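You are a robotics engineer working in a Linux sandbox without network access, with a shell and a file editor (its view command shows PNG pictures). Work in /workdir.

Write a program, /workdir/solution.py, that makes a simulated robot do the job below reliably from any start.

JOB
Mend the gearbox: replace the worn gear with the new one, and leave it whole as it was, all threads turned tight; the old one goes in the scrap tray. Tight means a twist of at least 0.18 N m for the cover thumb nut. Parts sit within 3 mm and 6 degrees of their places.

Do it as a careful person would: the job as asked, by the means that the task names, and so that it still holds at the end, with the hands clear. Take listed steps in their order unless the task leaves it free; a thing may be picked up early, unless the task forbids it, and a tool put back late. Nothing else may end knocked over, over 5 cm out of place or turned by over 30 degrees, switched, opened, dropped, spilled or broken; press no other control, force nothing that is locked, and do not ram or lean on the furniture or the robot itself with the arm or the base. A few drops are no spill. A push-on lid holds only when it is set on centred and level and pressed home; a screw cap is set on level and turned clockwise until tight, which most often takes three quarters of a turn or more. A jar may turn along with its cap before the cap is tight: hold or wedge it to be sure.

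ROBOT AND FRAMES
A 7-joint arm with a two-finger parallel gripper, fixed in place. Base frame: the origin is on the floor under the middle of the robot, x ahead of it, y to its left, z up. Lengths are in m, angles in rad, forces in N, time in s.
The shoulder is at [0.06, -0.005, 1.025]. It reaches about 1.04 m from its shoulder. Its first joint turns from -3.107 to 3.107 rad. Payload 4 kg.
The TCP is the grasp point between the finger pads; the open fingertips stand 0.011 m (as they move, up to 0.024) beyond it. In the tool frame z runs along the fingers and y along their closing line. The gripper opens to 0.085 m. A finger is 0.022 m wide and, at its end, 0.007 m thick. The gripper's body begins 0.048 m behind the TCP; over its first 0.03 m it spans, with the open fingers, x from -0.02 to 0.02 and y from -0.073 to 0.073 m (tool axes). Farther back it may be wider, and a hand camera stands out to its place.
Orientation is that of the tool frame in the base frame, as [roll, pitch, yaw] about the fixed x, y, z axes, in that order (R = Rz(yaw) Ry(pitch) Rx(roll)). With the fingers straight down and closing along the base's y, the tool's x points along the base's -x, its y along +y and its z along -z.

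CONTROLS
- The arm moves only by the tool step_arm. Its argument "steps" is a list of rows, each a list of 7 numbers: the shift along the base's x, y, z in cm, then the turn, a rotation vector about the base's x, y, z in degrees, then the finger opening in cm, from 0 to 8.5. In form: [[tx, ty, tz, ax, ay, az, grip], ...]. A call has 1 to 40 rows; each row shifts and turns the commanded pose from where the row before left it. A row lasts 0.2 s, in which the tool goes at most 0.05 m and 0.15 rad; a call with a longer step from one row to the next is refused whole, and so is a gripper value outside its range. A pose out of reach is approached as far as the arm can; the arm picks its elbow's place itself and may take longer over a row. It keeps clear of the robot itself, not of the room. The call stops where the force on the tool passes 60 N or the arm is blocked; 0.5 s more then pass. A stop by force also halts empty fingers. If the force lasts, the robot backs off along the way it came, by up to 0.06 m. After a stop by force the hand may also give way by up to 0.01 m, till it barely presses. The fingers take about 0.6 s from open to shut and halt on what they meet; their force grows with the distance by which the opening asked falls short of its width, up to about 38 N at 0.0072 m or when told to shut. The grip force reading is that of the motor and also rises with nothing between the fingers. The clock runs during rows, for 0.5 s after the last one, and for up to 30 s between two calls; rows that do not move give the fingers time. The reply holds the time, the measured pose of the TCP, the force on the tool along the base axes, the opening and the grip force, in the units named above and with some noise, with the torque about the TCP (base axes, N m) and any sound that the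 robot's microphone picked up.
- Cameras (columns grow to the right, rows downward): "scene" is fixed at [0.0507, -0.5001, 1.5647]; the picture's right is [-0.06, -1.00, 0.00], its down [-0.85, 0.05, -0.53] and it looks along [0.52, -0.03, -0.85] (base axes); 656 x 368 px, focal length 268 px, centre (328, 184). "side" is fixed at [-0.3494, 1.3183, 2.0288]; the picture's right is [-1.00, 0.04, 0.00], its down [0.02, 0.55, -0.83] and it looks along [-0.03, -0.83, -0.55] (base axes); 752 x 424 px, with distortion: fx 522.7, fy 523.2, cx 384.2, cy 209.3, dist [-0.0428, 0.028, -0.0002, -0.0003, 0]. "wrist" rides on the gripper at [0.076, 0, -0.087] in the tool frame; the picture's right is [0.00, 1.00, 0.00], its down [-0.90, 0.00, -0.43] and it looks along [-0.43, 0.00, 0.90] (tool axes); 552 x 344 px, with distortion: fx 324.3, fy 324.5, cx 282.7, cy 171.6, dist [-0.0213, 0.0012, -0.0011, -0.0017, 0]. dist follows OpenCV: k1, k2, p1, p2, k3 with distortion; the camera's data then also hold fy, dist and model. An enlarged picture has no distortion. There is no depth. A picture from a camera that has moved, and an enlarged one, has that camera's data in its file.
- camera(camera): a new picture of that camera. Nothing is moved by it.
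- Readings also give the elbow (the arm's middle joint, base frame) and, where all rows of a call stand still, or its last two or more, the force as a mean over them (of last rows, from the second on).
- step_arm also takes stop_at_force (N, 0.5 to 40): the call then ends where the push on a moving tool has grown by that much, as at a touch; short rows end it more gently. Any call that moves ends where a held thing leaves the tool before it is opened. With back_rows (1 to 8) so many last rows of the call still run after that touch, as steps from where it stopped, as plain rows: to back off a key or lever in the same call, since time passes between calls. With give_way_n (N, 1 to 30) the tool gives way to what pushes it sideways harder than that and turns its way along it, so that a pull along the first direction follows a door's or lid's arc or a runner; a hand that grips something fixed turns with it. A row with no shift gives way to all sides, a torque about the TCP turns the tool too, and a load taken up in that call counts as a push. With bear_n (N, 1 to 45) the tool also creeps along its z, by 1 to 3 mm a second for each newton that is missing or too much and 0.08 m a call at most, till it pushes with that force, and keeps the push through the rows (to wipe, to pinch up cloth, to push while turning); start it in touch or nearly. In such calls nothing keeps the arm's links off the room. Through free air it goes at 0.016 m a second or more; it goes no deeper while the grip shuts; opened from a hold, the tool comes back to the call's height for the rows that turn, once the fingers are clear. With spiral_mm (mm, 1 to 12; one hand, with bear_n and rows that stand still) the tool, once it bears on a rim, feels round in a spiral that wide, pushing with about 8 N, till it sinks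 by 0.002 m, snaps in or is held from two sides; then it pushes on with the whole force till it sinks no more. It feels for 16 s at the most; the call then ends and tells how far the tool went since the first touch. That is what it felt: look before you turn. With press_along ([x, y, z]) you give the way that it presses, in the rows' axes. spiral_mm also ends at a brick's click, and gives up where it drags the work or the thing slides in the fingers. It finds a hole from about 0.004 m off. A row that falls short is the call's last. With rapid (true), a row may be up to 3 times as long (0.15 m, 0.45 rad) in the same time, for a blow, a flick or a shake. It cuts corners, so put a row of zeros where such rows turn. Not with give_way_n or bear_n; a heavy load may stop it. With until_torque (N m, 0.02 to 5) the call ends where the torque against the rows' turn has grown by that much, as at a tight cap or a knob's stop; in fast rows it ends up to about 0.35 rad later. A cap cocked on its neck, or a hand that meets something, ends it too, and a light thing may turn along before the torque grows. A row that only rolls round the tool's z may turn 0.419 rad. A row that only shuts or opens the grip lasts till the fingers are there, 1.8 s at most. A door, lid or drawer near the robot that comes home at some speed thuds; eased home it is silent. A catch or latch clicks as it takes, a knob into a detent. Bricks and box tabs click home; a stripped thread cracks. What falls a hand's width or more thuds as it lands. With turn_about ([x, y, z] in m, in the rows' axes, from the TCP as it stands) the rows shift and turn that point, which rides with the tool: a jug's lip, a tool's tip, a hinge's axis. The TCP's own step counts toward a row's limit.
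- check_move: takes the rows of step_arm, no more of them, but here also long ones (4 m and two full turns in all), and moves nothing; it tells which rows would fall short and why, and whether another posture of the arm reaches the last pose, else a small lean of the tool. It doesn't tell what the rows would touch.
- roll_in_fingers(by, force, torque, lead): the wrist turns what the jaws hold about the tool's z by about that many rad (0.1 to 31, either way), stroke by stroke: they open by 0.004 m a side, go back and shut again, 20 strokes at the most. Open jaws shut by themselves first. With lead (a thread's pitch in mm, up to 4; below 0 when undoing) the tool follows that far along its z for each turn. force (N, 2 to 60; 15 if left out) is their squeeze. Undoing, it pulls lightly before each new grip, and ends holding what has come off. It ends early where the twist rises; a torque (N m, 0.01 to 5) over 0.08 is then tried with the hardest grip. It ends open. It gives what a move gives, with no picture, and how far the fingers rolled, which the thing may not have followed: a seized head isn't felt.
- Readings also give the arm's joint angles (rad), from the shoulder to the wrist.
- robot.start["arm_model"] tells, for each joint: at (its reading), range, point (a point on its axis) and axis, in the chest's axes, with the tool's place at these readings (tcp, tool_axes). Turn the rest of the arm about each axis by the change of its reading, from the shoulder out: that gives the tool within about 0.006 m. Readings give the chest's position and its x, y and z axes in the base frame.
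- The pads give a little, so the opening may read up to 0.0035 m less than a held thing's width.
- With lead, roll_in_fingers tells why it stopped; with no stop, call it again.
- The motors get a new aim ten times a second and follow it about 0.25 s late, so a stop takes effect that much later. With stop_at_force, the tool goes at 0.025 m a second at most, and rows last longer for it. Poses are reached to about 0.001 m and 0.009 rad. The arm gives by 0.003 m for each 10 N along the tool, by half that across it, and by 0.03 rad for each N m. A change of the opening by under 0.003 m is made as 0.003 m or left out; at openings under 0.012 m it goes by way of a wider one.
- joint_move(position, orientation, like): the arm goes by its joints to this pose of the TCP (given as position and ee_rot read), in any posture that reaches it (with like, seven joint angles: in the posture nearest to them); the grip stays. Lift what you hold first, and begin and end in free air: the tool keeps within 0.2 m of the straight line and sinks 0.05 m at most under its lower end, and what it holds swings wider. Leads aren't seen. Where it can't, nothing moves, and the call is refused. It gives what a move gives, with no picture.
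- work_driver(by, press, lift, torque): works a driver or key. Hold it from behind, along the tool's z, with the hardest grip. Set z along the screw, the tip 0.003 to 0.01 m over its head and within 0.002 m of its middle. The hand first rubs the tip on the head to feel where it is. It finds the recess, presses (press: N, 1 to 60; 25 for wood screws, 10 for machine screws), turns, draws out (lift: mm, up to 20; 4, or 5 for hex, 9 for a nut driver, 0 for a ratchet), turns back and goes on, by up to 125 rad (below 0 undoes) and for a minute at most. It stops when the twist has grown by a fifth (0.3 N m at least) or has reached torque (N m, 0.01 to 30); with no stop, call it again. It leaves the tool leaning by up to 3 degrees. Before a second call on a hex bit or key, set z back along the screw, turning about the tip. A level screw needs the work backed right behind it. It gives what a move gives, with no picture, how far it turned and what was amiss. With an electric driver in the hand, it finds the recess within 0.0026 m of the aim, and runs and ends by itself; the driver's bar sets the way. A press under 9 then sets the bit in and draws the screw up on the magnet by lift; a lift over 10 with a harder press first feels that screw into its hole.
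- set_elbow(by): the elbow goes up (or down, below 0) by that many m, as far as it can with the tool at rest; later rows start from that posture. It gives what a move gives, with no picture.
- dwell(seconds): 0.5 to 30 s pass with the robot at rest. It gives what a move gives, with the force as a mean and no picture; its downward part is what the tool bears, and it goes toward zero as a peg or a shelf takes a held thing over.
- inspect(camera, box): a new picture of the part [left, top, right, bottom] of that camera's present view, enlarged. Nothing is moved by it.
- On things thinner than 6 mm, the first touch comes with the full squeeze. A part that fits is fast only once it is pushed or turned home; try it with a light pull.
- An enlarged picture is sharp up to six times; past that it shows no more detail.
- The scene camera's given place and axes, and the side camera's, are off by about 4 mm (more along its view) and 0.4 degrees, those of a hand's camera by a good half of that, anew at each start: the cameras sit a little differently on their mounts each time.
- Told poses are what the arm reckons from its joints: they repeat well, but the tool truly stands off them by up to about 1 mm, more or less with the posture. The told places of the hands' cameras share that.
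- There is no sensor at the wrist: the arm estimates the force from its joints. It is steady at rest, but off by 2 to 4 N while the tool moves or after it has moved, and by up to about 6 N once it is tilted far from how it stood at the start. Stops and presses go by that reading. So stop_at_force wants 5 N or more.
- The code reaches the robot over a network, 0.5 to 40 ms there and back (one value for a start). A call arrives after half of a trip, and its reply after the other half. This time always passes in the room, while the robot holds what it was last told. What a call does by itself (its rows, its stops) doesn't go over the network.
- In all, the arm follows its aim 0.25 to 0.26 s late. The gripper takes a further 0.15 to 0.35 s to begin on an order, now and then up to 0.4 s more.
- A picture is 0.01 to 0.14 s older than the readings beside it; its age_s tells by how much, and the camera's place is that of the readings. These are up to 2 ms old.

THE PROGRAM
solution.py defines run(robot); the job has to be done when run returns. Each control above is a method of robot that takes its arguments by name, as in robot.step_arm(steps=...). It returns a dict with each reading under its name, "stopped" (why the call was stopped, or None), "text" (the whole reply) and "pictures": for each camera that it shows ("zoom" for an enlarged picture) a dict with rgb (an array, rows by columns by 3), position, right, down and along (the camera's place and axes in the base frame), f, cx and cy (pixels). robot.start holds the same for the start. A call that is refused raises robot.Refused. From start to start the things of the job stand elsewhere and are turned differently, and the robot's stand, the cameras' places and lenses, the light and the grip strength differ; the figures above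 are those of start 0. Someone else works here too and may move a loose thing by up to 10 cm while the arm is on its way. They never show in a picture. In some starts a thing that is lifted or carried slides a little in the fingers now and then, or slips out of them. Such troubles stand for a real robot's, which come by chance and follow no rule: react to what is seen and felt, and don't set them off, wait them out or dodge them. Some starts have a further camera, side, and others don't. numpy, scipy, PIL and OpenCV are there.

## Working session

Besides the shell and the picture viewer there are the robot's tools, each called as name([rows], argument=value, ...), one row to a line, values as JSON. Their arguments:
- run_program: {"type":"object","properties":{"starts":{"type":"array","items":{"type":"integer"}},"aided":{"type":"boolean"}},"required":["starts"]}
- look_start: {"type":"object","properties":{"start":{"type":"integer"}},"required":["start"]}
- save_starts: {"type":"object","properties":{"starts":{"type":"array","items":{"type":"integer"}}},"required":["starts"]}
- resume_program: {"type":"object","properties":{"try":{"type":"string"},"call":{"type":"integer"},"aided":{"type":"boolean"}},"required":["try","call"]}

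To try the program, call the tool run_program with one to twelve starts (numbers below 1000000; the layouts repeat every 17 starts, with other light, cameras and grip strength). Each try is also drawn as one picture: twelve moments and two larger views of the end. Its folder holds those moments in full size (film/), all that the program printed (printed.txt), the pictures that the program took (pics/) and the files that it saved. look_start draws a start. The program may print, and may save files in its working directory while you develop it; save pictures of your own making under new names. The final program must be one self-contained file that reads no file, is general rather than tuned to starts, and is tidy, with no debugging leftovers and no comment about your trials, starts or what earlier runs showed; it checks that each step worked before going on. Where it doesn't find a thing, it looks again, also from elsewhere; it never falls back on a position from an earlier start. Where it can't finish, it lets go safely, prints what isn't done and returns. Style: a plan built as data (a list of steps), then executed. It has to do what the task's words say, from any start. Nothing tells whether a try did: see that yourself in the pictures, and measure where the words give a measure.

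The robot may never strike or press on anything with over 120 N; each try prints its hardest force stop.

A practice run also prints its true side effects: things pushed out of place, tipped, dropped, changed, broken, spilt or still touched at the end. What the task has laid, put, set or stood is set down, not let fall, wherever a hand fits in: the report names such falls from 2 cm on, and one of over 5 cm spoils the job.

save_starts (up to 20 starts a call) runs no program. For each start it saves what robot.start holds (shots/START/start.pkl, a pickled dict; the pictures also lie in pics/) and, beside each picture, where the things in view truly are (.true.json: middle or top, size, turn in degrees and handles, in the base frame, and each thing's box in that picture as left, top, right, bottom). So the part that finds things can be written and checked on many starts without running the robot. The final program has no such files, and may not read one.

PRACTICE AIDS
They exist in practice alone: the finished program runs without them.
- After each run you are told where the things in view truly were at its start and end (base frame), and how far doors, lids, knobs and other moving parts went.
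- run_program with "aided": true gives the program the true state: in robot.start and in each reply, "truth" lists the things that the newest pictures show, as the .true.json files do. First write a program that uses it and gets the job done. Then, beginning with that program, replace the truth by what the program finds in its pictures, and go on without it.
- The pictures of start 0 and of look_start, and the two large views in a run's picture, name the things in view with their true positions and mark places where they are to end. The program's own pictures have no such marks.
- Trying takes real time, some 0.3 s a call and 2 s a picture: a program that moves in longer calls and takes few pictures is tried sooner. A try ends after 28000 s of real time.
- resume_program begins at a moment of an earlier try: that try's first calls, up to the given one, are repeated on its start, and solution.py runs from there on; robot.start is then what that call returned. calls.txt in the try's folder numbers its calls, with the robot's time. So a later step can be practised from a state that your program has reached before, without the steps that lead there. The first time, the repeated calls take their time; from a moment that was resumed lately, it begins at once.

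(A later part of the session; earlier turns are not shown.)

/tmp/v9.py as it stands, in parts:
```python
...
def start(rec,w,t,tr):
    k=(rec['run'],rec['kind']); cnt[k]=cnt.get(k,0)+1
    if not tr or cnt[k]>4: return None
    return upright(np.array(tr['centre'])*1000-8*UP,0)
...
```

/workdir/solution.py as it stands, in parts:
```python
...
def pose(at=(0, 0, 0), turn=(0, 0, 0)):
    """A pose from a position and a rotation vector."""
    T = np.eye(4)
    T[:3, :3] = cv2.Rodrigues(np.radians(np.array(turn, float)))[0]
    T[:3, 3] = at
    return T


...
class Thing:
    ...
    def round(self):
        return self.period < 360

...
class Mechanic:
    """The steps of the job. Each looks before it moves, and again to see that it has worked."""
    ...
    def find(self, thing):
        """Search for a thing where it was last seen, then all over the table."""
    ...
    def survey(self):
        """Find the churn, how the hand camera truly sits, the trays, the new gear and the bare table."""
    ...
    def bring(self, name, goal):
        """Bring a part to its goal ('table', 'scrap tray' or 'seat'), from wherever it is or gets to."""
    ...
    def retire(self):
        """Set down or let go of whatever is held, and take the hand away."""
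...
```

```bash
cd /workdir; cat src/f_world.py; cat dev/t_wall.py
```

```text
# ---------------------------------------------------------------- what stands where

FOUND, SURE = 0.45, 0.6                     # the match from which a thing counts as seen: where expected, and elsewhere
FINEST = 3.3                                # pixels per mm beyond which the shapes are not true
CELL, EXTENT = 5.0, 560.0                   # of the map of the table


class World:
    """The things' poses and the bare parts of the table, as the cameras show them."""

    def __init__(self, robot, arm):
        self.robot, self.arm = robot, arm
        self.things = make_things()
        self.churn, self.pinion, self.crank = (self.things[name] for name in ('churn', 'pinion', 'crank'))
        self.held, self.grip, self.in_hand = None, None, None
        self.lenses = robot.start['pictures']
        self.mount = inv(arm.tool) @ camera_of(self.lenses['wrist'])
        self.crank_turn = 0.0
        self.map_middle = self.wood = self.bare = self.blocked = self.top = self.inland = None
        self.kept_for = {}
        self.churn.pose = np.eye(4)
        for part in self.things.values():
            if part.holds and part.name != 'new gear':
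                part.pose = self.home(part)

    # -- bookkeeping

    @property
    def table(self):
        return self.churn.pose[2, 3]

    def standing(self, *but):
        return [thing for thing in self.things.values()
                if thing.pose is not None and thing is not self.held and thing not in but]

    def bodies(self, *but):
        """The (shape, pose) of every known thing but these."""
        bodies = [(thing.shape, thing.pose) for thing in self.standing(*but)]
        if self.held and self.held not in but:
            bodies.append((self.held.shape, self.arm.tool @ self.in_hand))
        return bodies

    def clearance(self, points, *but):
        """About how near some points come to the known things but these; below zero if they are inside one."""
        return min((apply(inv(place), points) @ solid.planes[:, :3].T + solid.planes[:, 3]).max(-1).min()
                   for shape, place in self.bodies(*but) for solid in shape)

    def home(self, part):
        return self.churn.pose @ upright(part.seat, self.crank_turn if part in (self.pinion, self.crank) else 0)

    def seat_of(self, part):
        """A part's home, but in line with the pinion if it goes on that."""
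        seat = self.home(part)
        if part.seat[:2] == PINION_PIN and part is not self.pinion:
            seat[:2, 3] = apply(self.pinion.pose, (part.seat[2] + part.mouth - self.pinion.seat[2]) * UP)[:2]
        if part is self.crank:
            seat = seat @ spin(wrap(yaw_of(self.pinion.pose) - yaw_of(seat), 90))
        return seat

    def over_churn(self, point, margin=10.0):
        point = apply(inv(self.churn.pose), point)
        return norm(point[:2]) < LID_RADIUS + margin and point[2] > LID_HEIGHT

    def on_churn(self, thing):
        return thing is self.churn or self.over_churn(apply(thing.pose, thing.middle))

    def in_tray(self, point):
        return any(is_within(tray, point, 62) for tray in self.standing(self.churn) if not tray.holds)

    def on_pin(self, part):
        off = inv(self.home(part)) @ part.pose
        return norm(off[:2, 3]) < 4.5 and -5 < off[2, 3] < part.tip + 2 and tilt_of(off) < 6 + part.slop

    def seated(self, part):
        return part.pose is not None and self.on_pin(part) and part.pose[2, 3] - self.home(part)[2, 3] < 3

    def landmarks(self):
        """The churn and those parts on it that cannot shift."""
        fixed = [self.things[name] for name in ('cover', 'left nut', 'front nut')]
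        return [self.churn] + [part for part in fixed if part is not self.held and self.seated(part)]

    def move_churn(self, motion):
        for thing in [thing for thing in self.standing() if self.on_churn(thing)]:
            thing.pose = motion @ thing.pose

    def square_up(self, gear, tray):
        """Of a gear's like turns, take the one in line with its tray and nearest to the churn's."""
        yaw = yaw_of(self.churn.pose)
        if tray.pose is not None:
            yaw += wrap(yaw_of(tray.pose) - yaw, tray.period)
        gear.pose = gear.turned_like(gear.pose, yaw)

    # -- pictures

    def look(self, points=None, camera='wrist'):
        """A view from where the hand is, enlarged on the points if any are given."""
        whole = View(self.lenses[camera], self.arm.tool @ self.mount)
        size, corner, longest_f = whole.size, np.zeros(2), np.inf
        if points is not None:
            longest_f = whole.f * FINEST / whole.scale(points.mean(0))
            pixels = np.clip(whole.project(points), 0, whole.size)
            size = whole.size * np.clip(((np.ptp(pixels, axis=0) + 16) * 1.15 / whole.size).max(), 0.17, 1)
            corner = np.clip((pixels.min(0) + pixels.max(0) - size) / 2, 0, whole.size - size)
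        reply = self.robot.inspect(camera=camera, box=[int(edge) for edge in (*corner, *(corner + size))])
        picture = reply['pictures']['zoom']
        if camera != 'wrist':
            return View(picture, camera_of(picture))
        hand = [(fingers(round(self.arm.opening)), self.arm.tool)]
        return View(picture, whole.camera, hand, longest_f)

    def look_at(self, thing, place, margin=5.0):
        corners = apply(place, thing.corners)
        return self.look(np.vstack([corners + margin * heading(angle) for angle in (0, 120, 240)]))

    # -- following known things

    def fit_churn(self, views, scope=3.0):
        """Follow the churn where it has slid a little. True if it was seen."""
        marks = self.landmarks()
        motion, match = fit(views, [(thing.shape, thing.pose) for thing in marks], self.churn.pose,
                            (scope, scope, 0, 0, 0, 0), (scope, scope, 0.1, 0.01, 0.01, 0.5), self.bodies(*marks), 1.5)
        if match > FOUND:
            self.move_churn(motion)
        return match > FOUND

    def fit_thing(self, views, thing, guess, scope=5.0, rise=0.0, turn=12.0, tilt=0.5):
        """The pose near a guess in which a thing fits the views, and the match."""
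        if abs(guess[2, 2]) > 0.95:
            turn = min(turn, (30 if thing is self.pinion else thing.period) / 2)
        frame = pose(apply(guess, thing.holds[0].centre if thing.holds else thing.middle))
        motion, match = fit(views, [(thing.shape, guess)], frame, (scope, scope, rise, 0, 0, turn),
                            (scope, scope, max(rise, 0.5), tilt, tilt, max(turn, 0.01)), self.bodies(thing),
                            max(1.0, scope / 6, thing.radius / 50))
        return motion @ guess, match

    def fit_on_pin(self, views, part, yaw):
        """The pose in which a part on its pin fits the views, down in its seat or else caught higher up."""
        seat, found = upright(self.home(part)[:3, 3], yaw), []
        for height in np.arange(0, part.tip + 2, 4):
            for sag in SAGS if part is self.crank else [np.eye(4)]:
                place, match = self.fit_thing(views, part, shift(z=height) @ seat @ sag, scope=2, rise=bool(height),
                                              turn=18, tilt=part.slop / 3)
                found.append((match - 0.06 * bool(height), place, match))
            if max(found, key=first)[0] > 0.72:
                break
        return max(found, key=first)[1:]

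    def see(self, thing, scope=8.0):
        """Look closely at a thing where it should be, and note its pose. True if it is there."""
        views = [self.look_at(thing, thing.pose, scope)]
        if thing.holds and self.on_pin(thing):
            place, match = self.fit_on_pin(views, thing, yaw_of(thing.pose))
        else:
            place, match = self.fit_thing(views, thing, thing.pose, scope)
        if match > FOUND:
            thing.pose = place
        return match > FOUND

    def see_held(self):
        """Note how the held part sits in the fingers, which it may have slid in. True if it was seen."""
        part, tool = self.held, self.arm.tool
        place = tool @ self.in_hand
        views = [self.look_at(part, place)]
        frame = upright(apply(tool, (fingertip(self.arm.opening) - 6) * UP), bearing(tool[:3, 1]) - 90)
        roll = min(part.period / 2, 15 if part.round else 2)
        motion, match = fit(views, [(part.shape, place)], frame, (1, 0, 6, 0, 4, roll),
                            (0.5, 0.5, 3, 0.3, 0.7, roll + 0.01))
        for slid in shift(), shift(z=-14), shift(z=-28):
            if match < SURE:
                moved, better = fit(views, [(part.shape, slid @ place)], frame, (9, 0, 9, 0, 50, roll),
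                                    (3, 0.5, 9, 0.5, 50, roll + 0.01), step=1.5)
                if better > match + 0.1:
                    motion, match = moved @ slid, better
        if match > FOUND:
            self.in_hand = inv(tool) @ motion @ place
        return match > FOUND

    def see_pinion(self):
        """Note how the pinion leans and is turned on its pin."""
        guess = upright(self.home(self.pinion)[:3, 3], yaw_of(self.pinion.pose))
        motion, match = fit([self.look_at(self.pinion, guess)], [(self.pinion.shape, guess)], guess,
                            (0, 0, 0, 2.4, 2.4, 15), (0.4, 0.4, 0.5, 2, 2, 15), self.bodies(self.pinion), 0.7)
        if match > FOUND - 0.1:
            self.pinion.pose = motion @ guess

    # -- finding things

    def find_lid(self, view):
        """Where in a view the churn stands, or None."""
        lid, found = self.churn.shape[:1], []
        for middle in blue_discs(view):
            guess = pose(middle - LID_HEIGHT * UP)
            motion, match = fit([view], [(lid, guess)], pose(middle), (12, 12, 12, 0, 0, 0),
                                (30, 30, 30, 0.01, 0.01, 0.01), step=4)
            if 300 < norm(middle - self.arm.shoulder) < 1000 and len(edges(view, lid, motion @ guess)[0]) > 20:
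                found.append((match, (motion @ guess)[:3, 3]))
        match, foot = max(found, key=first, default=(0, None))
        return foot if match > 0.62 else None

    def find_churn(self, view):
        """Find the churn, with all that is on it, anywhere in a view. True if it was seen."""
        foot = self.find_lid(view)
        if foot is None:
            return False
        if self.bare is not None:
            foot[2] = self.table
        self.move_churn(pose(foot - self.churn.pose[:3, 3]))
        marks, results = self.landmarks(), []
        rise = 3 if self.bare is None else 0.1
        for turn in range(0, 360, 20):
            turned = about(foot, turn * UP)
            motion, match = fit([view], [(thing.shape, turned @ thing.pose) for thing in marks], pose(foot),
                                (2, 2, 0, 0, 0, 10), (3, 3, rise, 0.01, 0.01, 20), step=2)
            results.append((match, motion @ turned))
        self.move_churn(max(results, key=first)[1])
        return self.fit_churn([view])

    def calibrate(self, views, pads):
        """Find how the camera truly sits on the hand, from views of the churn all round and one of the finger pads."""
        faces, tool, marks = pad_faces(self.arm.opening), self.arm.tool, self.landmarks()
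        pads.hand = ()
        told = [(view, view.camera) for view in (pads, *views)]

        def mounted(x):
            for view, camera in told:
                view.camera = camera @ pose(x[:3], x[3:6])

        def slid(x):
            return self.churn.pose @ upright(x[6:9], x[9]) @ inv(self.churn.pose)

        def sightings(x):
            mounted(x)
            return [(pads, faces, tool, ())] + [(view, thing.shape, slid(x) @ thing.pose, self.bodies(thing))
                                                for view in views for thing in marks]

        motion, _ = fit([pads], [(faces, tool)], tool, (6, 6, 6, 0, 0, 0), (3, 3, 3, 0.01, 0.01, 0.01))
        start = np.r_[(inv(pads.camera) @ inv(motion) @ pads.camera)[:3, 3], np.zeros(7)]
        mounted(start)
        self.move_churn(fit(views, [(thing.shape, thing.pose) for thing in marks], self.churn.pose,
                            (7, 7, 7, 0, 0, 0), (7, 7, 7, 0.01, 0.01, 2), self.bodies(*marks), 1.5)[0])
        x, match = refine(sightings, start, (3, 3, 3, 0.25, 0.25, 0.25, 3, 3, 3, 1))
        if match < FOUND:
            raise Trouble('the gearbox does not look as it should')
        mounted(x)
        self.mount = self.mount @ pose(x[:3], x[3:6])
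        self.move_churn(slid(x))

    def find_crank(self, views):
        """Note which way the crank points."""
        guesses = [self.churn.pose @ upright(self.crank.seat, turn) @ SAGS[0] for turn in range(0, 360, 20)]
        place, match = max((self.fit_thing(views, self.crank, guess, scope=2, turn=10, tilt=3) for guess in guesses),
                           key=second)
        if match < FOUND:
            raise Trouble('the crank is not to be seen')
        self.crank_turn = yaw_of(inv(self.churn.pose) @ place)
        self.crank.pose, self.pinion.pose = place, self.home(self.pinion)

    def floors(self, view, pixel, thing):
        """The spots, on the table or on the churn, over which a pixel may show a thing."""
        eye, ray = view.camera[:3, 3], view.rays(np.array([pixel], float))[0]
        covered = self.things['cover'] in self.landmarks()
        for height in 1, LID_HEIGHT, 122, COVER_HEIGHT if covered else 134:
            spot = eye + ray * (self.table + height + thing.middle[2] - eye[2]) / min(ray[2], -0.05)
            if height > 1:
                possible = thing.holds and self.over_churn(spot, 0)
            else:
                behind = view.hidden(spot[None], [(self.churn.shape[:2], self.churn.pose)])[0]
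                possible = not behind and self.top[self.cell_of(spot)]
            if possible:
                yield spot - thing.middle[2] * UP

    def shows(self, view, thing, place):
        """Whether a view would show most of a thing in a pose."""
        points = apply(place, thing.skin[::1 + len(thing.skin) // 100])
        points = points[points[:, 2] >= np.median(points[:, 2])]
        return np.mean(view.shows(view.project(points)) & ~view.hidden(points, self.bodies(thing), 0)) > 0.65

    def suspects(self, view, thing):
        """Spots where a view shows something that may be the thing, likeliest first."""
        size = 2 * thing.radius * view.f / (view.camera[2, 3] - self.table)
        scores, spots = promise(view, thing, self.bodies(thing), size), []
        for _ in range(40):
            pixel = cv2.minMaxLoc(scores)[3]
            cv2.circle(scores, pixel, round(0.6 * size), 0, -1)
            spots += self.floors(view, pixel, thing)
        return spots[:10 if thing.holds else 3]

    def evidence(self, view, thing, place, match):
        """How much speaks for a thing in a pose: its edges borne out, and its colour rather than the table's."""
        own, wood = (likeness(view, thing.shape, place, colour) for colour in (thing.colour, self.wood))
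        edge_count = len(edges(view, thing.shape, place, self.bodies(thing))[0])
        return (match - 0.25) * math.sqrt(edge_count) * (0.3 + own) * (1 if own > wood else 0.5)

    def candidates(self, view, thing):
        """The poses in which a view may show a thing, likeliest first."""
        step, spots, found = max(2.0, thing.radius / 18), self.suspects(view, thing), []
        others = [other for other in self.standing(thing, self.churn) if bool(other.holds) == bool(thing.holds)]
        guesses = [sweep(view, thing, thing.turns(rest), spot, 0.6 * thing.radius, step)
                   for spot in spots for rest in (UPRIGHT, *thing.rests)]
        guesses += [shift(z=height) @ self.home(thing) for height in (0, thing.mouth) if thing.holds]
        for guess in guesses:
            apart = [norm(apply(other.pose, other.middle) - apply(guess, thing.middle))
                     > 0.5 * min(other.radius, thing.radius, 20) for other in others]
            if all(apart) and self.shows(view, thing, guess):
                place, match = self.fit_thing([view], thing, guess, step, turn=4, tilt=2 if thing.holds else 0.1)
                if match > 0.3:
                    found.append((self.evidence(view, thing, place, match), place))
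        return [place for _, place in sorted(found, key=first, reverse=True)]

    def search(self, view, thing, least=SURE):
        """Search a view for a thing, and look closely at what may be it. True if it was found."""
        tried = []
        for place in self.candidates(view, thing):
            middle = apply(place, thing.middle)
            if len(tried) < 3 and all(norm(middle - other) > 6 for other in tried):
                tried.append(middle)
                if self.identify(thing, place, least):
                    return True
        return False

    def identify(self, thing, place, least=SURE):
        """Look closely at what lies near a pose. True if it is the thing, whose pose is then noted."""
        view, found = self.look_at(thing, place, 10), []
        spot = np.r_[apply(place, thing.middle)[:2], apply(place, thing.corners)[:, 2].min()]
        rise = 4 * self.over_churn(spot + 5 * UP)
        if not rise:
            spot[2] = self.table + TRAY_FLOOR * self.in_tray(spot) * bool(thing.holds)
        for guess in place, *(sweep(view, thing, thing.turns(rest), spot, 7, 1.4) for rest in (UPRIGHT, *thing.rests)):
            place, match = self.fit_thing([view], thing, guess, 2, rise, turn=6, tilt=4 if thing.holds else 0.1)
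            match -= 0.02 * max(abs(apply(place, thing.corners)[:, 2].min() - spot[2]) - 4 - 2 * rise, 0)
            found.append((self.evidence(view, thing, place, match), match, place))
        _, match, place = max(found, key=first)
        if thing.holds and rise and tilt_of(place) < 20 and norm((place - self.home(thing))[:2, 3]) < 12:
            pinned, nearly = self.fit_on_pin([view], thing, yaw_of(place))
            if nearly > match - 0.08:
                place, match = pinned, nearly
        rivals = [self.wood] + [other.colour for other in self.things.values() if other.shape is thing.shape]
        own, *others = (likeness(view, thing.shape, place, colour) for colour in (thing.colour, *rivals))
        if match < least or own < max(0.15 if thing.holds else 0.55, *others) or not self.shows(view, thing, place):
            return False
        if thing.last_pose is not None:
            place = thing.turned_like(place, yaw_of(thing.last_pose))
        thing.pose = levelled(thing, place)
        return True

    # -- the map of the table

    def cell_of(self, point):
        return tuple(np.round((point - self.map_middle + EXTENT)[:2].clip(0, 2 * EXTENT) / CELL).astype(int).tolist())

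    def avoid(self, point, radius):
        """Take the table around a point for no longer bare."""
        cv2.circle(self.bare, self.cell_of(point)[::-1], round(radius / CELL), 0, -1)

    def map_table(self, views):
        """Note where around the churn the table is bare, and where behind it something else may stand."""
        across = np.arange(-EXTENT, EXTENT + 1, CELL)
        offsets = grid(across, across, [0.0])
        cells, square_shape = offsets + self.churn.pose[:3, 3], (len(across), len(across))
        colours, clear, covered = [], [], np.zeros(len(cells), bool)
        for view in views:
            pixels = view.project(cells)
            shown = view.shows(pixels)
            shown[shown] = ~view.hidden(cells[shown], (), 2)
            behind = shown.copy()
            behind[shown] = view.hidden(cells[shown], self.bodies(), 2)
            covered |= behind
            clear.append(shown & ~behind)
            colours.append(view.colours(pixels.reshape(*square_shape, 2)).reshape(-1, 3))
        colours, clear = np.array(colours), np.array(clear)
        self.wood = np.median(colours[clear & (np.linalg.norm(offsets, axis=1) < 170)], axis=0)
        hues, wood = hue_of(tone_of(colours)), hue_of(tone_of(self.wood))
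        wooden = (hues @ wood > 0.45 * wood @ wood) & (np.linalg.norm(hues - wood, axis=2) < 0.4)
        bare = ((clear & wooden).any(0) | (covered & ~clear.any(0))).reshape(square_shape).astype(np.uint8)
        self.bare = cv2.morphologyEx(cv2.morphologyEx(bare, cv2.MORPH_OPEN, None), cv2.MORPH_CLOSE, None, iterations=2)
        self.map_middle = self.churn.pose[:3, 3]
        far = offsets @ heading(bearing(self.map_middle - self.arm.shoulder)) > LID_RADIUS + 20
        self.blocked = far.reshape(square_shape) & (self.bare == 0)
        whole = cv2.fillConvexPoly(np.zeros_like(bare), cv2.convexHull(cv2.findNonZero(self.bare)), 1)
        self.top = whole & ~self.blocked
        self.inland = CELL * cv2.distanceTransform(whole | self.blocked, cv2.DIST_L2, 5)


def is_within(tray, point, half):
    """Whether a point is over the middle of a tray, give or take so much along its sides."""
    return abs(apply(inv(tray.pose), point)[:2]).max() < half


def levelled(thing, place):
    """A pose, stood upright if it nearly is."""
    if tilt_of(place) > 4:
        return place
    return about(apply(place, thing.middle), -lean_of(place @ FLIP)) @ place


"""kinematic planning for parts that lie against the churn"""
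import sys; sys.path.insert(0,'/workdir/dev')
from t_park import *
import collections
rng=np.random.default_rng(int(os.environ.get('SEED',0))); stats=collections.Counter(); ONLY=os.environ.get('ONLY','')
def hop2(w,arm,part,goal):
    if Planner(w,part).grip_for(goal) is None:
        tool,along=Planner(w,part).shove(); part.pose=pose(SHOVE*along)@part.pose
        return 'PUSH',f'{norm(lean_of(tool)):.0f}'
    return hop(w,arm,part,goal)
for run in sys.argv[1:]:
    w,arm=world(run)
    for _,fn,*a in PLAN:
        if not a: continue
        part=w.things[a[0]]; before=part.pose
        while hop(w,arm,part,a[1])[0]!=a[1]: pass
        after=part.pose
        if ONLY in a[0] and a[0]!='cover' and rng.uniform()<float(os.environ.get('P',1)):
            rests=(UPRIGHT,*part.rests); rest=rests[rng.integers(len(rests))]
            far=max(before,after,key=lambda T:norm((T-w.churn.pose)[:2,3]))
            ang=bearing((far-w.churn.pose)[:3,3])+rng.normal(0,45); turn=spin(rng.uniform(0,360))@pose(turn=rest)
            for r in range(90,170):
                place=part.resting(turn,w.churn.pose[:3,3]+r*heading(ang))
                if np.linalg.norm(apply(inv(w.churn.pose)@place,part.skin)[:,:2],axis=1).min()>85: break
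            part.pose=place; way=[]; t0=time.time()
            if w.clearance(apply(place,part.skin),part,w.churn)>0:
                try:
                    for _ in range(6):
                        kind,l=hop2(w,arm,part,a[1]); way.append(kind[:4]+l)
                        if kind==a[1]: break
                    else: way.append('FAIL loop')
                except Trouble as e: way.append('FAIL')
                k='fail' if 'FAIL' in way[-1] else 'pushed' if any('PUSH' in x for x in way) else 'ok'; stats[k]+=1
                if k!='ok': print(run[4:],a[0],a[1],rest[:2],f'ang {wrap(ang-bearing(arm.shoulder-w.churn.pose[:3,3])):.0f}',*way,f'{time.time()-t0:.0f}s',flush=True)
            part.pose=after
print(dict(stats))
```

```bash
cd /workdir; cat src/e_arm.py; cat dev/build.sh; cat runs/026_start1013/printed.txt; tail -30 runs/026_start1013/calls.txt | cut -c1-160
```

```text
# ---------------------------------------------------------------- the arm

FLIP = np.diag([-1.0, 1.0, -1.0, 1.0])      # between the tool's frame and an upright one
UPPER_ARM, FOREARM, HAND = 420.8, 314.3, 309.5
REACH = 722                                 # of the wrist, with the elbow still bent
TWIST = 135                                 # how far the last joint is turned from its middle
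PIVOT = 18                                  # from the TCP to what the fingers hold
GIVE = 0.6                                  # mm that the arm gives for each N of push
ROW_TIME, ROW_TURN, ROW_ROLL = 0.2, 7.6, 22.6


def lean_of(tool):
    """The rotation vector by which a tool leans from straight down."""
    axis = np.cross(UP, -tool[:3, 2])
    return axis / max(norm(axis), 1e-9) * tilt_of(tool @ FLIP)


def angle_between(a, b):
    return np.degrees(np.arctan2(np.linalg.norm(np.cross(a, b), axis=-1), (a * b).sum(-1)))


class Arm:
    """Gathers rows with to(), circle() and jaws(), and sends them with go()."""

    def __init__(self, robot):
        self.robot, self.rows, self.grip = robot, [], 85.0
        self.snapped = False                # whether a snap has been heard since the last pop
        joints = 1000 * np.array(robot.start['arm_model']['point'])
        self.shoulder = 1000 * np.array(robot.start['chest position']) + (*joints[0, :2], joints[1, 2])
        self.note(robot.start)
        self.halt()

    def note(self, reply):
        self.tool = pose(1000 * np.array(reply['position']))
        self.tool[:3, :3] = Rotation.from_euler('xyz', reply['ee_rot']).as_matrix()
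        self.opening = 1000 * reply['opening']
        self.force, self.torque = np.array(reply['contact_force']), np.array(reply['wrist_torque'])
        self.last_joint, heard = math.degrees(reply['joint angles'][-1]), str(reply.get('heard'))
        if 'snap' in heard or 'pop' in heard:
            self.snapped = heard.rfind('snap') > heard.rfind('pop')

    def halt(self):
        """Let further rows start from where the tool is."""
        self.rows, self.aim = [], self.tool
        self.twist = self.last_joint + wrap(self.posture(self.tool)[0] - self.last_joint)

    def posture(self, tools):
        """For tool poses: the twist of the last joint, the wrist's bend and its distance from the shoulder."""
        along = tools[..., :3, 2]
        wrist = tools[..., :3, 3] - HAND * along - self.shoulder
        span, level = np.linalg.norm(wrist, axis=-1), np.linalg.norm(wrist[..., :2], axis=-1)
        rise = (np.arctan2(wrist[..., 2], level)
                - np.arccos(np.clip((FOREARM ** 2 + span ** 2 - UPPER_ARM ** 2) / (2 * FOREARM * span), -1, 1)))
        forearm = wrist * (1, 1, 0) * (np.cos(rise) / level)[..., None] + np.sin(rise)[..., None] * UP
        hinge = np.cross(along, forearm)
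        twist = np.arctan2(-(hinge * tools[..., :3, 0]).sum(-1), (hinge * tools[..., :3, 1]).sum(-1))
        return np.degrees(twist), angle_between(forearm, along), span

    def shortfall(self, tools):
        """By how many degrees tool poses would have to lean towards the shoulder to be in reach."""
        inward = self.shoulder - tools[..., :3, 3] - PIVOT * tools[..., :3, 2]
        far, length = np.linalg.norm(inward, axis=-1), HAND + PIVOT
        allowed = np.degrees(np.arccos(np.clip((far ** 2 + length ** 2 - REACH ** 2) / (2 * far * length), -1, 1)))
        return np.maximum(angle_between(-tools[..., :3, 2], inward) - allowed, 0)

    def within_reach(self, tool):
        pivot = apply(tool, PIVOT * UP)
        axis = np.cross(self.shoulder - pivot, tool[:3, 2])
        return about(pivot, axis / norm(axis) * self.shortfall(tool)) @ tool

    def facing(self, point, twist=0.0, lean=0.0):
        """The tool at a point with its camera on the far side, then twisted, and leant to point outward."""
        return upright(point, bearing(point - self.shoulder) + 180) @ pose(turn=(0, lean, 0)) @ spin(twist) @ FLIP

    def add_row(self, tool):
        move, turn = np.round(tool[:3, 3] - self.aim[:3, 3], 1), np.round(turn_of(tool @ inv(self.aim)), 1)
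        self.aim = pose(move) @ about(self.aim[:3, 3], turn) @ self.aim
        self.twist += wrap(self.posture(self.aim)[0] - self.twist)
        self.rows.append([*(move / 10).tolist(), *turn.tolist(), round(self.grip / 10, 2)])

    def to(self, target, speed=200.0):
        """Add a straight way to a pose. The hand turns the way round that its last joint allows."""
        ends = self.aim, target
        points, leans = [T[:3, 3] for T in ends], [lean_of(T) for T in ends]
        yaws = [yaw_of(pose(turn=-lean) @ T @ FLIP) for T, lean in zip(ends, leans)]
        needed = (self.posture(target)[0] - self.twist
                  + wrap(bearing(points[1] - self.shoulder) - bearing(points[0] - self.shoulder)))
        swing = needed + wrap(yaws[1] - yaws[0] - needed)
        count = math.ceil(max(norm(points[1] - points[0]) / (ROW_TIME * speed),
                              math.hypot(swing, norm(leans[1] - leans[0])) / ROW_TURN, 1))
        for share in np.arange(1, count + 1) / count:
            self.add_row(self.within_reach(
                pose(points[0] + share * (points[1] - points[0]), leans[0] + share * (leans[1] - leans[0]))
                @ spin(yaws[0] + share * swing) @ FLIP))
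        return self

    def rise(self, height, speed=200.0):
        return self.to(shift(z=height) @ self.aim, speed)

    def circle(self, point, angle, rise=0.0):
        """Add a turn about the upright line through a point, counter-clockwise from above."""
        start = self.aim
        rolls_only = norm((point - start[:3, 3])[:2]) < 0.2 and norm(lean_of(start)) < 0.2
        count = max(1, math.ceil(abs(angle) / (ROW_ROLL if rolls_only else ROW_TURN)))
        for share in np.arange(1, count + 1) / count:
            self.add_row(shift(z=share * rise) @ about(point, share * angle * UP) @ start)
        return self

    def jaws(self, opening):
        self.grip = min(float(opening), 85.0)
        return self.wait(1)

    def wait(self, rows):
        self.rows += [[0.0] * 6 + [round(self.grip / 10, 2)]] * rows
        return self

    def go(self, **options):
        """Send the rows. True if a stop that the options ask for ended them."""
        rows, self.rows = self.rows, []
        for start in range(0, len(rows), 40):
            try:
                reply = self.robot.step_arm(steps=rows[start:start + 40], **options)
            except self.robot.Refused as refusal:
                self.halt()
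                raise Trouble(f'the robot refused a move ({refusal})')
            self.note(reply)
            if reply['stopped']:
                self.halt()
                if not options or 'left the tool' in reply['stopped']:
                    raise Trouble(reply['stopped'])
                return True
        return False

    def press(self):
        """Press straight down, ever harder until something snaps in, then ease off again."""
        for force in 24, 34, 45:
            if not self.snapped:
                self.wait(8).go(bear_n=force, press_along=[0, 0, -1])
        for _ in range(5):
            if self.force[2] > 4:
                self.halt()
                self.rise(GIVE * self.force[2], 25).go()
        self.halt()

    def arrive(self):
        """Send the rows, which lead through free air, and see that the tool gets to their end."""
        target = self.aim
        for _ in range(3):
            self.go()
            off = inv(target) @ self.tool
            if norm(off[:3, 3]) < 2 and norm(turn_of(off)) < 1.5:
                return
            self.halt()
            self.to(target, 100)
        self.halt()
        raise Trouble('the arm fell short')

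    def lower(self, target, near):
        """Come straight down to a pose, slowly from near mm over it, until the hand touches or is a little beyond.

        Gives the height over the pose at which it ended.
        """
        def height():
            return self.tool[2, 3] - target[2, 3]

        if height() > near + 2 and self.to(shift(z=near) @ target, 25).go(stop_at_force=10):
            return height()
        self.halt()
        self.to(shift(z=height() - 2) @ target, 10).to(shift(z=-4) @ target, 10).go(stop_at_force=5)
        return height()


#!/bin/bash
# build.sh [extra files...] : concatenates src and extras into solution.py
cd /workdir; cat src/*.py "$@" > solution.py; python -m py_compile solution.py && wc -l solution.py; rm -rf __pycache__
Done: look the work over
Done: pull off the cap
Done: lift off the crank
Done: lift off the collar
front thumb nut: stopped in row 7: the held thing left the tool; the commanded pose is now the measured one
front thumb nut: there is no way to take it
front thumb nut: there is no way to take it
front thumb nut: there is no way to take it
front thumb nut: there is no way to take it
front thumb nut: there is no way to take it
front thumb nut: there is no way to take it
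front thumb nut: there is no way to take it
front thumb nut: there is no way to take it
front thumb nut: there is no way to take it
front thumb nut: there is no way to take it
front thumb nut: there is no way to take it
Stopped: the front thumb nut did not get there in 12 tries. Not done: unscrew the front thumb nut; unscrew the left thumb nut; lift off the cover; take out the pinion; take out the green gear; lay the worn gear in the scrap tray; fit the new gear; fit the green gear; fit the pinion; fit the cover; screw the left thumb nut tight; screw the front thumb nut tight; fit the collar; fit the crank; press on the cap; true up the crank; check the scrap tray; check the gearbox.
216 577.7 s step_arm
217 577.8 s inspect
218 581.7 s inspect
219 602.0 s step_arm
220 603.5 s step_arm
221 603.5 s inspect
222 604.6 s inspect
223 605.2 s inspect
224 605.5 s inspect
225 606.9 s step_arm
226 606.9 s inspect
227 607.8 s inspect
228 608.2 s inspect
229 608.4 s inspect
230 610.7 s step_arm
231 610.7 s inspect
232 612.1 s inspect
233 632.4 s step_arm
234 633.9 s step_arm
235 633.9 s inspect
236 634.8 s inspect
237 635.0 s inspect
238 635.4 s inspect
239 637.1 s step_arm
240 637.1 s inspect
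241 639.9 s step_arm
242 639.9 s inspect
243 641.0 s inspect
244 660.7 s step_arm
245 661.6 s step_arm
```

```bash
cd /workdir; dev/build.sh; cp solution.py runs/027_solution.py; awk 'length>120' solution.py | head; python -m pyflakes solution.py 2>&1 | head
```

```text
2009 solution.py
python3.13: No module named pyflakes
```

run_program(starts=[1013])

```text
start 1013: the program ran to its end; ended at 749 s after 350 calls; force stops 0; side effects: none; picture: runs/027_start1013/film.png
truly, at the start (base frame, m): ice cream churn middle [0.46, -0.335, 0.827], turned -135.0 degrees; new gear middle [0.631, -0.048, 0.764], turned -134.0 degrees; green double gear middle [0.424, -0.371, 0.877], turned -135.0 degrees; brass drive pinion middle [0.463, -0.38, 0.897], turned -135.0 degrees; clear gear cover middle [0.455, -0.334, 0.907], turned -135.0 degrees; orange spacer collar middle [0.464, -0.38, 0.907], turned -135.0 degrees; red churn crank middle [0.488, -0.356, 0.934], turned -135.0 degrees; cover thumb nut middle [0.495, -0.283, 0.909], turned -135.0 degrees; cover thumb nut middle [0.397, -0.321, 0.909], turned -135.0 degrees; black crank cap middle [0.464, -0.38, 0.933], turned -135.0 degrees; worn gear middle [0.46, -0.335, 0.874], turned -135.0 degrees; icream scrap top [0.166, -0.509, 0.752], turned -149.0 degrees
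truly, at the end (base frame, m): ice cream churn middle [0.459, -0.334, 0.827], turned -136.0 degrees; new gear middle [0.459, -0.334, 0.874], turned -135.0 degrees; green double gear middle [0.423, -0.368, 0.877], turned -136.0 degrees; brass drive pinion middle [0.461, -0.38, 0.897], turned -136.0 degrees; clear gear cover middle [0.454, -0.334, 0.907], turned -136.0 degrees; orange spacer collar middle [0.461, -0.38, 0.907], turned -131.0 degrees; red churn crank middle [0.485, -0.356, 0.935], turned -136.0 degrees; cover thumb nut middle [0.495, -0.282, 0.909], turned -129.0 degrees; cover thumb nut middle [0.397, -0.318, 0.909], turned 95.0 degrees; black crank cap middle [0.461, -0.379, 0.932], turned -116.0 degrees; worn gear middle [0.166, -0.51, 0.764], turned 180.0 degrees; icream scrap top [0.166, -0.509, 0.752], turned -149.0 degrees; churn leaflet middle [0.657, -0.533, 0.881], turned -135.0 degrees
Done: look the work over
Done: pull off the cap
Done: lift off the crank
Done: lift off the collar
Done: unscrew the front thumb nut
Done: unscrew the left thumb nut
Done: lift off the cover
Done: take out the pinion
Done: take out the green gear
Done: lay the worn gear in the scrap tray
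Done: fit the new gear
Done: fit the green gear
Done: fit the pinion
Done: fit the cover
left thumb nut: tight at 0.76 N m
Done: screw the left thumb nut tight
front thumb nut: tight at 0.46 N m
Done: screw the front thumb nut tight
Done: fit the collar
Done: fit the crank
Done: press on the cap
Done: true up the crank
Done: check the scrap tray
Done: check the gearbox
```

```bash
cd /workdir; cat dev/hooks.py | head -60; cat > dev/x_shove.py <<'EOF'


def run(robot):
    m = Mechanic(robot); w = m.world
    for n in ('cap', 'crank', 'collar', 'front nut'):
        w.things[n].pose = None
    w.find_crank = lambda views: None
    w.things['front nut'].thread = 0
    m.survey()
    for n in ('cap', 'crank', 'collar'):
        m.find(w.things[n]); print(n, w.things[n].pose[:3, 3].round())
    nut = w.things['front nut']
    m.find(nut); print('nut', nut.pose.round(2))
    m.bring('front nut', 'table')
    print('nut', nut.pose.round(2))
    m.bring('front nut', 'seat')
    m.retire()
EOF
dev/build.sh dev/x_shove.py; cp solution.py runs/028_solution.py
```

```text
# ================= DEV HOOKS =================
import pickle as _pk, time as _time, traceback as _tb
np.set_printoptions(suppress=True, precision=1, linewidth=200)
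_T = []
_S = {'clock': 0, 'n': 0, 'm': None, 'truth': None, 'pic': 0}
def _say(*a): _T.append(f"{_S['n']:4d} {_S['clock']:6.1f} " + ' '.join(str(x) for x in a))
def _loc(p): return apply(inv(_S['m'].world.churn.pose), p) if _S['m'] else p
def _desc(T):
    o = inv(_S['m'].world.churn.pose) @ T
    return f'{o[:3, 3]} yaw {yaw_of(o):.1f} tilt {tilt_of(o):.1f}'
class _Tap:
    def __init__(s, robot): s.robot, s.start, s.Refused, s.log = robot, robot.start, robot.Refused, []
    def __getattr__(s, name):
        def call(**kw):
            try: r = getattr(s.robot, name)(**kw)
            except s.Refused as e:
                _say('REFUSED', name, e, kw); s.log.append((name, kw, str(e))); raise
            _S['n'] += 1; _S['clock'] = r.get('clock', _S['clock'])
            slim = dict(r); slim['pictures'] = {c: {k: v for k, v in p.items() if k != 'rgb'} for c, p in (r.get('pictures') or {}).items()}
            s.log.append((name, kw, slim))
            if 'truth' in r: _S['truth'] = r['truth']
            if name == 'step_arm':
                err = (np.array(r['position'])*1000 - _S['m'].arm.aim[:3, 3]) if _S['m'] else 0
                _say('   step', len(kw['steps']), {k: v for k, v in kw.items() if k != 'steps'} or '', _loc(np.array(r['position'])*1000), 'err', err, 'F', r['contact_force'], 'T', r['wrist_torque'][2], 'o', round(r['opening']*1000, 1), 'q7', round(math.degrees(r['joint angles'][-1])), (r['stopped'] or '')[:90], *[v for k, v in r.items() if 'sound' in k or 'hear' in k])
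            return r
        return call
_NAMES = {'cap': 'cap', 'crank': 'red churn', 'collar': 'collar', 'cover': 'gear cover', 'pinion': 'pinion', 'green gear': 'green', 'worn gear': 'worn', 'new gear': 'new gear', 'left thumb nut': 'nut', 'front thumb nut': 'nut', 'churn': 'cream churn', 'scrap tray': 'scrap'}
def _vs(thing, T):
    t = _S['truth']
    if t is None or T is None or thing.name not in _NAMES: return ''
    t = t['things'] if isinstance(t, dict) else t
    mid = apply(T, thing.middle)
    c = [(np.array(x.get('centre', x.get('top')))*1000, x) for x in t if _NAMES[thing.name] in x['name']]
    if not c: return ''
    p, x = min(c, key=lambda q: norm(q[0] - mid))
    return f"| est-true {(mid - p) @ _S['m'].world.churn.pose[:3, :3]} dyaw {wrap(yaw_of(T) - x['yaw'], thing.period or 1):.1f} true tilt {x.get('tilt')}"
def _wrap(cls, name, after=None, before=False):
    old = getattr(cls, name)
    def new(self, *a, **k):
        names = [x.name if isinstance(x, Thing) else x for x in a if isinstance(x, (Thing, str, int, float))]
        if before: _say(name, *names)
        t0 = _time.process_time()
        try: r = old(self, *a, **k)
        except Trouble as e:
            if before: _say(name, 'TROUBLE', e)
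            raise
        if after: _say(' ', name, *names, after(self, r, *a), f'({_time.process_time() - t0:.1f}s)')
        return r
    setattr(cls, name, new)
_M = []
_fit = fit
def fit(*a, **k):
    r = _fit(*a, **k); _M.append(round(r[1], 2)); return r
def _ms():
    out = _M[-8:]; _M.clear(); return out
_wrap(World, 'see', lambda w, r, t, *a: f'{r} {_ms()} {_desc(t.pose)} {_vs(t, t.pose)}')
_wrap(World, 'identify', lambda w, r, t, p, *a: f'{r} {_ms()} like {_L[-4:]} {_desc(t.pose if r else p)} {_vs(t, t.pose if r else p)}')
_L = []
2026 solution.py
```

resume_program(try="026_start1013", call=245)

```text
start 1013: the program crashed; ended at 662 s after 0 calls; force stops 0; side effects: none; picture: runs/028_start1013/film.png
truly, at the start (base frame, m): ice cream churn middle [0.46, -0.335, 0.827], turned -135.0 degrees; new gear middle [0.631, -0.048, 0.764], turned -134.0 degrees; green double gear middle [0.424, -0.371, 0.877], turned -135.0 degrees; brass drive pinion middle [0.463, -0.38, 0.897], turned -135.0 degrees; clear gear cover middle [0.455, -0.334, 0.907], turned -135.0 degrees; orange spacer collar middle [0.464, -0.38, 0.907], turned -135.0 degrees; red churn crank middle [0.488, -0.356, 0.934], turned -135.0 degrees; cover thumb nut middle [0.495, -0.283, 0.909], turned -135.0 degrees; cover thumb nut middle [0.397, -0.321, 0.909], turned -135.0 degrees; black crank cap middle [0.464, -0.38, 0.933], turned -135.0 degrees; worn gear middle [0.46, -0.335, 0.874], turned -135.0 degrees; icream scrap top [0.166, -0.509, 0.752], turned -149.0 degrees
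truly, at the end (base frame, m): ice cream churn middle [0.459, -0.335, 0.827], turned -135.0 degrees; new gear middle [0.631, -0.048, 0.764], turned -134.0 degrees; green double gear middle [0.424, -0.371, 0.877], turned -130.0 degrees; brass drive pinion middle [0.463, -0.381, 0.897], turned -146.0 degrees; clear gear cover middle [0.454, -0.335, 0.907], turned -135.0 degrees; orange spacer collar middle [0.625, -0.306, 0.754], turned 54.0 degrees; red churn crank middle [0.685, -0.185, 0.769], turned -120.0 degrees; cover thumb nut middle [0.495, -0.283, 0.909], turned -135.0 degrees; cover thumb nut middle [0.449, -0.237, 0.756], turned 138.0 degrees; black crank cap middle [0.61, -0.246, 0.756], turned -60.0 degrees; worn gear middle [0.459, -0.335, 0.874], turned -135.0 degrees; icream scrap top [0.166, -0.509, 0.752], turned -149.0 degrees; blue spares tray middle [0.638, -0.055, 0.756], turned -134.0 degrees
Traceback (most recent call last):
  File "solution.py", line 2013, in run
    m = Mechanic(robot); w = m.world
  File "solution.py", line 1563, in __init__
    self.world = World(robot, self.arm)
                 ~~~~~^^^^^^^^^^^^^^^^^
  File "solution.py", line 838, in __init__
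    self.mount = inv(arm.tool) @ camera_of(self.lenses['wrist'])
                                           ~~~~~~~~~~~^^^^^^^^^
KeyError: 'wrist'
```

```bash
cd /workdir; python - <<'EOF'
p='dev/x_shove.py'; s=open(p).read()
s=s.replace("    m = Mechanic(robot); w = m.world\n","    robot.start['pictures'] = {c: robot.camera(camera=c)['pictures'][c] for c in ('wrist', 'scene')}\n    m = Mechanic(robot); w = m.world\n")
open(p,'w').write(s)
EOF
dev/build.sh dev/x_shove.py; cp solution.py runs/029_solution.py
```

```text
2027 solution.py
```

resume_program(try="026_start1013", call=245)

```text
start 1013: the program ran to its end; ended at 1043 s after 112 calls; force stops 0; side effects: none; picture: runs/029_start1013/film.png
truly, at the start (base frame, m): ice cream churn middle [0.46, -0.335, 0.827], turned -135.0 degrees; new gear middle [0.631, -0.048, 0.764], turned -134.0 degrees; green double gear middle [0.424, -0.371, 0.877], turned -135.0 degrees; brass drive pinion middle [0.463, -0.38, 0.897], turned -135.0 degrees; clear gear cover middle [0.455, -0.334, 0.907], turned -135.0 degrees; orange spacer collar middle [0.464, -0.38, 0.907], turned -135.0 degrees; red churn crank middle [0.488, -0.356, 0.934], turned -135.0 degrees; cover thumb nut middle [0.495, -0.283, 0.909], turned -135.0 degrees; cover thumb nut middle [0.397, -0.321, 0.909], turned -135.0 degrees; black crank cap middle [0.464, -0.38, 0.933], turned -135.0 degrees; worn gear middle [0.46, -0.335, 0.874], turned -135.0 degrees; icream scrap top [0.166, -0.509, 0.752], turned -149.0 degrees
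truly, at the end (base frame, m): ice cream churn middle [0.459, -0.335, 0.827], turned -135.0 degrees; new gear middle [0.631, -0.048, 0.764], turned -134.0 degrees; green double gear middle [0.424, -0.37, 0.877], turned -130.0 degrees; brass drive pinion middle [0.462, -0.381, 0.897], turned -146.0 degrees; clear gear cover middle [0.454, -0.335, 0.907], turned -135.0 degrees; orange spacer collar middle [0.625, -0.306, 0.754], turned 54.0 degrees; red churn crank middle [0.685, -0.185, 0.769], turned -120.0 degrees; cover thumb nut middle [0.494, -0.283, 0.909], turned -135.0 degrees; cover thumb nut middle [0.397, -0.321, 0.909], turned -78.0 degrees; black crank cap middle [0.61, -0.246, 0.756], turned -60.0 degrees; worn gear middle [0.459, -0.335, 0.874], turned -136.0 degrees; icream scrap top [0.166, -0.509, 0.752], turned -149.0 degrees; churn leaflet middle [0.657, -0.533, 0.881], turned -135.0 degrees; scrap tray middle [0.166, -0.509, 0.756], turned -149.0 degrees
cap [ 609. -245.  749.]
crank [ 667. -213.  748.]
collar [ 624. -306.  749.]
nut [[  -1.     -0.      0.    448.96]
 [   0.      1.      0.   -236.43]
 [  -0.      0.     -1.    765.01]
 [   0.      0.      0.      1.  ]]
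front thumb nut: it lay where the fingers could not get round it, and has been pushed aside
nut [[  -0.     -1.     -0.    467.01]
 [   1.     -0.      0.   -489.46]
 [  -0.     -0.      1.    748.04]
 [   0.      0.      0.      1.  ]]
front thumb nut: tight at 0.59 N m
```

```bash
cd /workdir; cat runs/029_start1013/calls.txt | awk '{printf "%s:%s:%s ", $1,$2,substr($4,1,4)}' | fold -w 200 | tail -12; ls runs/029_start1013/pics | tr '\n' ' ' | cut -c1-1500; cat dev/pics.py
```

```text
3.2:step 212:573.2:insp 213:574.4:insp 214:574.9:insp 215:575.4:insp 216:577.7:step 217:577.8:insp 218:581.7:insp 219:602.0:step 220:603.5:step 221:603.5:insp 222:604.6:insp 223:605.2:insp 224:605.5:i
nsp 225:606.9:step 226:606.9:insp 227:607.8:insp 228:608.2:insp 229:608.4:insp 230:610.7:step 231:610.7:insp 232:612.1:insp 233:632.4:step 234:633.9:step 235:633.9:insp 236:634.8:insp 237:635.0:insp 2
38:635.4:insp 239:637.1:step 240:637.1:insp 241:639.9:step 242:639.9:insp 243:641.0:insp 244:660.7:step 245:661.6:step 246:661.6:came 247:661.7:came 248:661.7:insp 249:664.6:step 250:664.6:insp 251:67
1.0:step 252:671.0:insp 253:673.9:step 254:673.9:insp 255:680.0:step 256:680.0:insp 257:680.0:insp 258:684.7:step 259:684.7:insp 260:687.5:step 261:687.5:insp 262:688.6:insp 263:688.9:insp 264:689.2:i
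nsp 265:690.2:insp 266:697.5:insp 267:702.1:step 268:702.1:insp 269:703.3:insp 270:706.9:step 271:706.9:insp 272:708.9:insp 273:711.0:step 274:711.0:insp 275:717.7:insp 276:719.4:step 277:719.4:insp 2
78:721.3:insp 279:722.7:step 280:722.7:insp 281:725.5:step 282:725.5:insp 283:726.7:insp 284:763.5:step 285:766.0:step 286:769.3:step 287:771.0:step 288:773.1:step 289:778.5:step 290:778.5:insp 291:77
9.6:insp 292:810.4:step 293:810.4:insp 294:813.2:step 295:814.3:step 296:815.2:step 297:851.1:step 298:851.1:insp 299:852.7:step 300:854.4:step 301:856.1:step 302:856.1:insp 303:861.6:step 304:861.6:i
nsp 305:864.2:step 306:865.3:step 307:866.2:step 308:871.7:step 309:871.7:insp 310:873.3:step 311:875.5:step 312:877.1:step 313:877.1:insp 314:909.2:step 315:909.2:insp 316:911.6:step 317:912.9:step 3
18:913.8:step 319:941.1:step 320:941.1:insp 321:942.7:step 322:944.5:step 323:946.0:step 324:946.0:insp 325:952.2:step 326:952.2:insp 327:955.0:step 328:956.1:step 329:957.0:step 330:962.1:step 331:96
2.1:insp 332:962.4:insp 333:963.3:step 334:965.3:step 335:966.9:step 336:974.3:step 337:975.2:step 338:985.9:step 339:995.6:step 340:1005.5:step 341:1015.5:step 342:1025.2:step 343:1031.4:step 344:103
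2.1:step 345:1032.9:step 346:1033.6:step 347:1034.3:step 348:1035.0:step 349:1035.7:step 350:1036.6:step 351:1037.3:step 352:1038.2:step 353:1038.9:step 354:1040.6:step 355:1040.6:insp 356:1040.9:insp
 357:1043.3:step 285_wrist.json 285_wrist.png 286_scene.json 286_scene.png 287_zoom.json 287_zoom.png 289_zoom.json 289_zoom.png 291_zoom.json 291_zoom.png 293_zoom.json 293_zoom.png 295_zoom.json 295_zoom.png 296_zoom.json 296_zoom.png 298_zoom.json 298_zoom.png 300_zoom.json 300_zoom.png 301_zoom.json 301_zoom.png 302_zoom.json 302_zoom.png 303_zoom.json 303_zoom.png 304_zoom.json 304_zoom.png 305_zoom.json 305_zoom.png 308_zoom.json 308_zoom.png 309_zoom.json 309_zoom.png 311_zoom.json 311_zoom.png 312_zoom.json 312_zoom.png 314_zoom.json 314_zoom.png 315_zoom.json 315_zoom.png 317_zoom.json 317_zoom.png 318_zoom.json 318_zoom.png 320_zoom.json 320_zoom.png 322_zoom.json 322_zoom.png 323_zoom.json 323_zoom.png 331_zoom.json 331_zoom.png 332_zoom.json 332_zoom.png 335_zoom.json 335_zoom.png 340_zoom.json 340_zoom.png 345_zoom.json 345_zoom.png 347_zoom.json 347_zoom.png 352_zoom.json 352_zoom.png 356_zoom.json 356_zoom.png 359_zoom.json 359_zoom.png 364_zoom.json 364_zoom.png 368_zoom.json 368_zoom.png 370_zoom.json 370_zoom.png 376_zoom.json 376_zoom.png 377_zoom.json 377_zoom.png 401_zoom.json 401_zoom.png 402_zoom.json 402_zoom.png 
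"""pics.py RUN n n n ... : montage of the pictures of these calls (runs without hooks)"""
import sys,glob,cv2,numpy as np
run=sys.argv[1]
calls=[int(l.split()[0]) for l in open(f'/workdir/runs/{run}/calls.txt') if 'inspect' in l]
files=sorted(f for f in glob.glob(f'/workdir/runs/{run}/pics/*_zoom.png'))
assert len(calls)==len(files),(len(calls),len(files))
ims=[]
for n in sys.argv[2:]:
    im=cv2.resize(cv2.imread(files[calls.index(int(n))]),(400,250),interpolation=cv2.INTER_AREA)
    cv2.putText(im,n,(4,18),0,0.6,(255,255,255),2); ims.append(im)
while len(ims)>3 and len(ims)%3: ims.append(ims[0]*0)
cv2.imwrite('/tmp/a.png',np.vstack([np.hstack(ims[i:i+3]) for i in range(0,len(ims),3)]))
```

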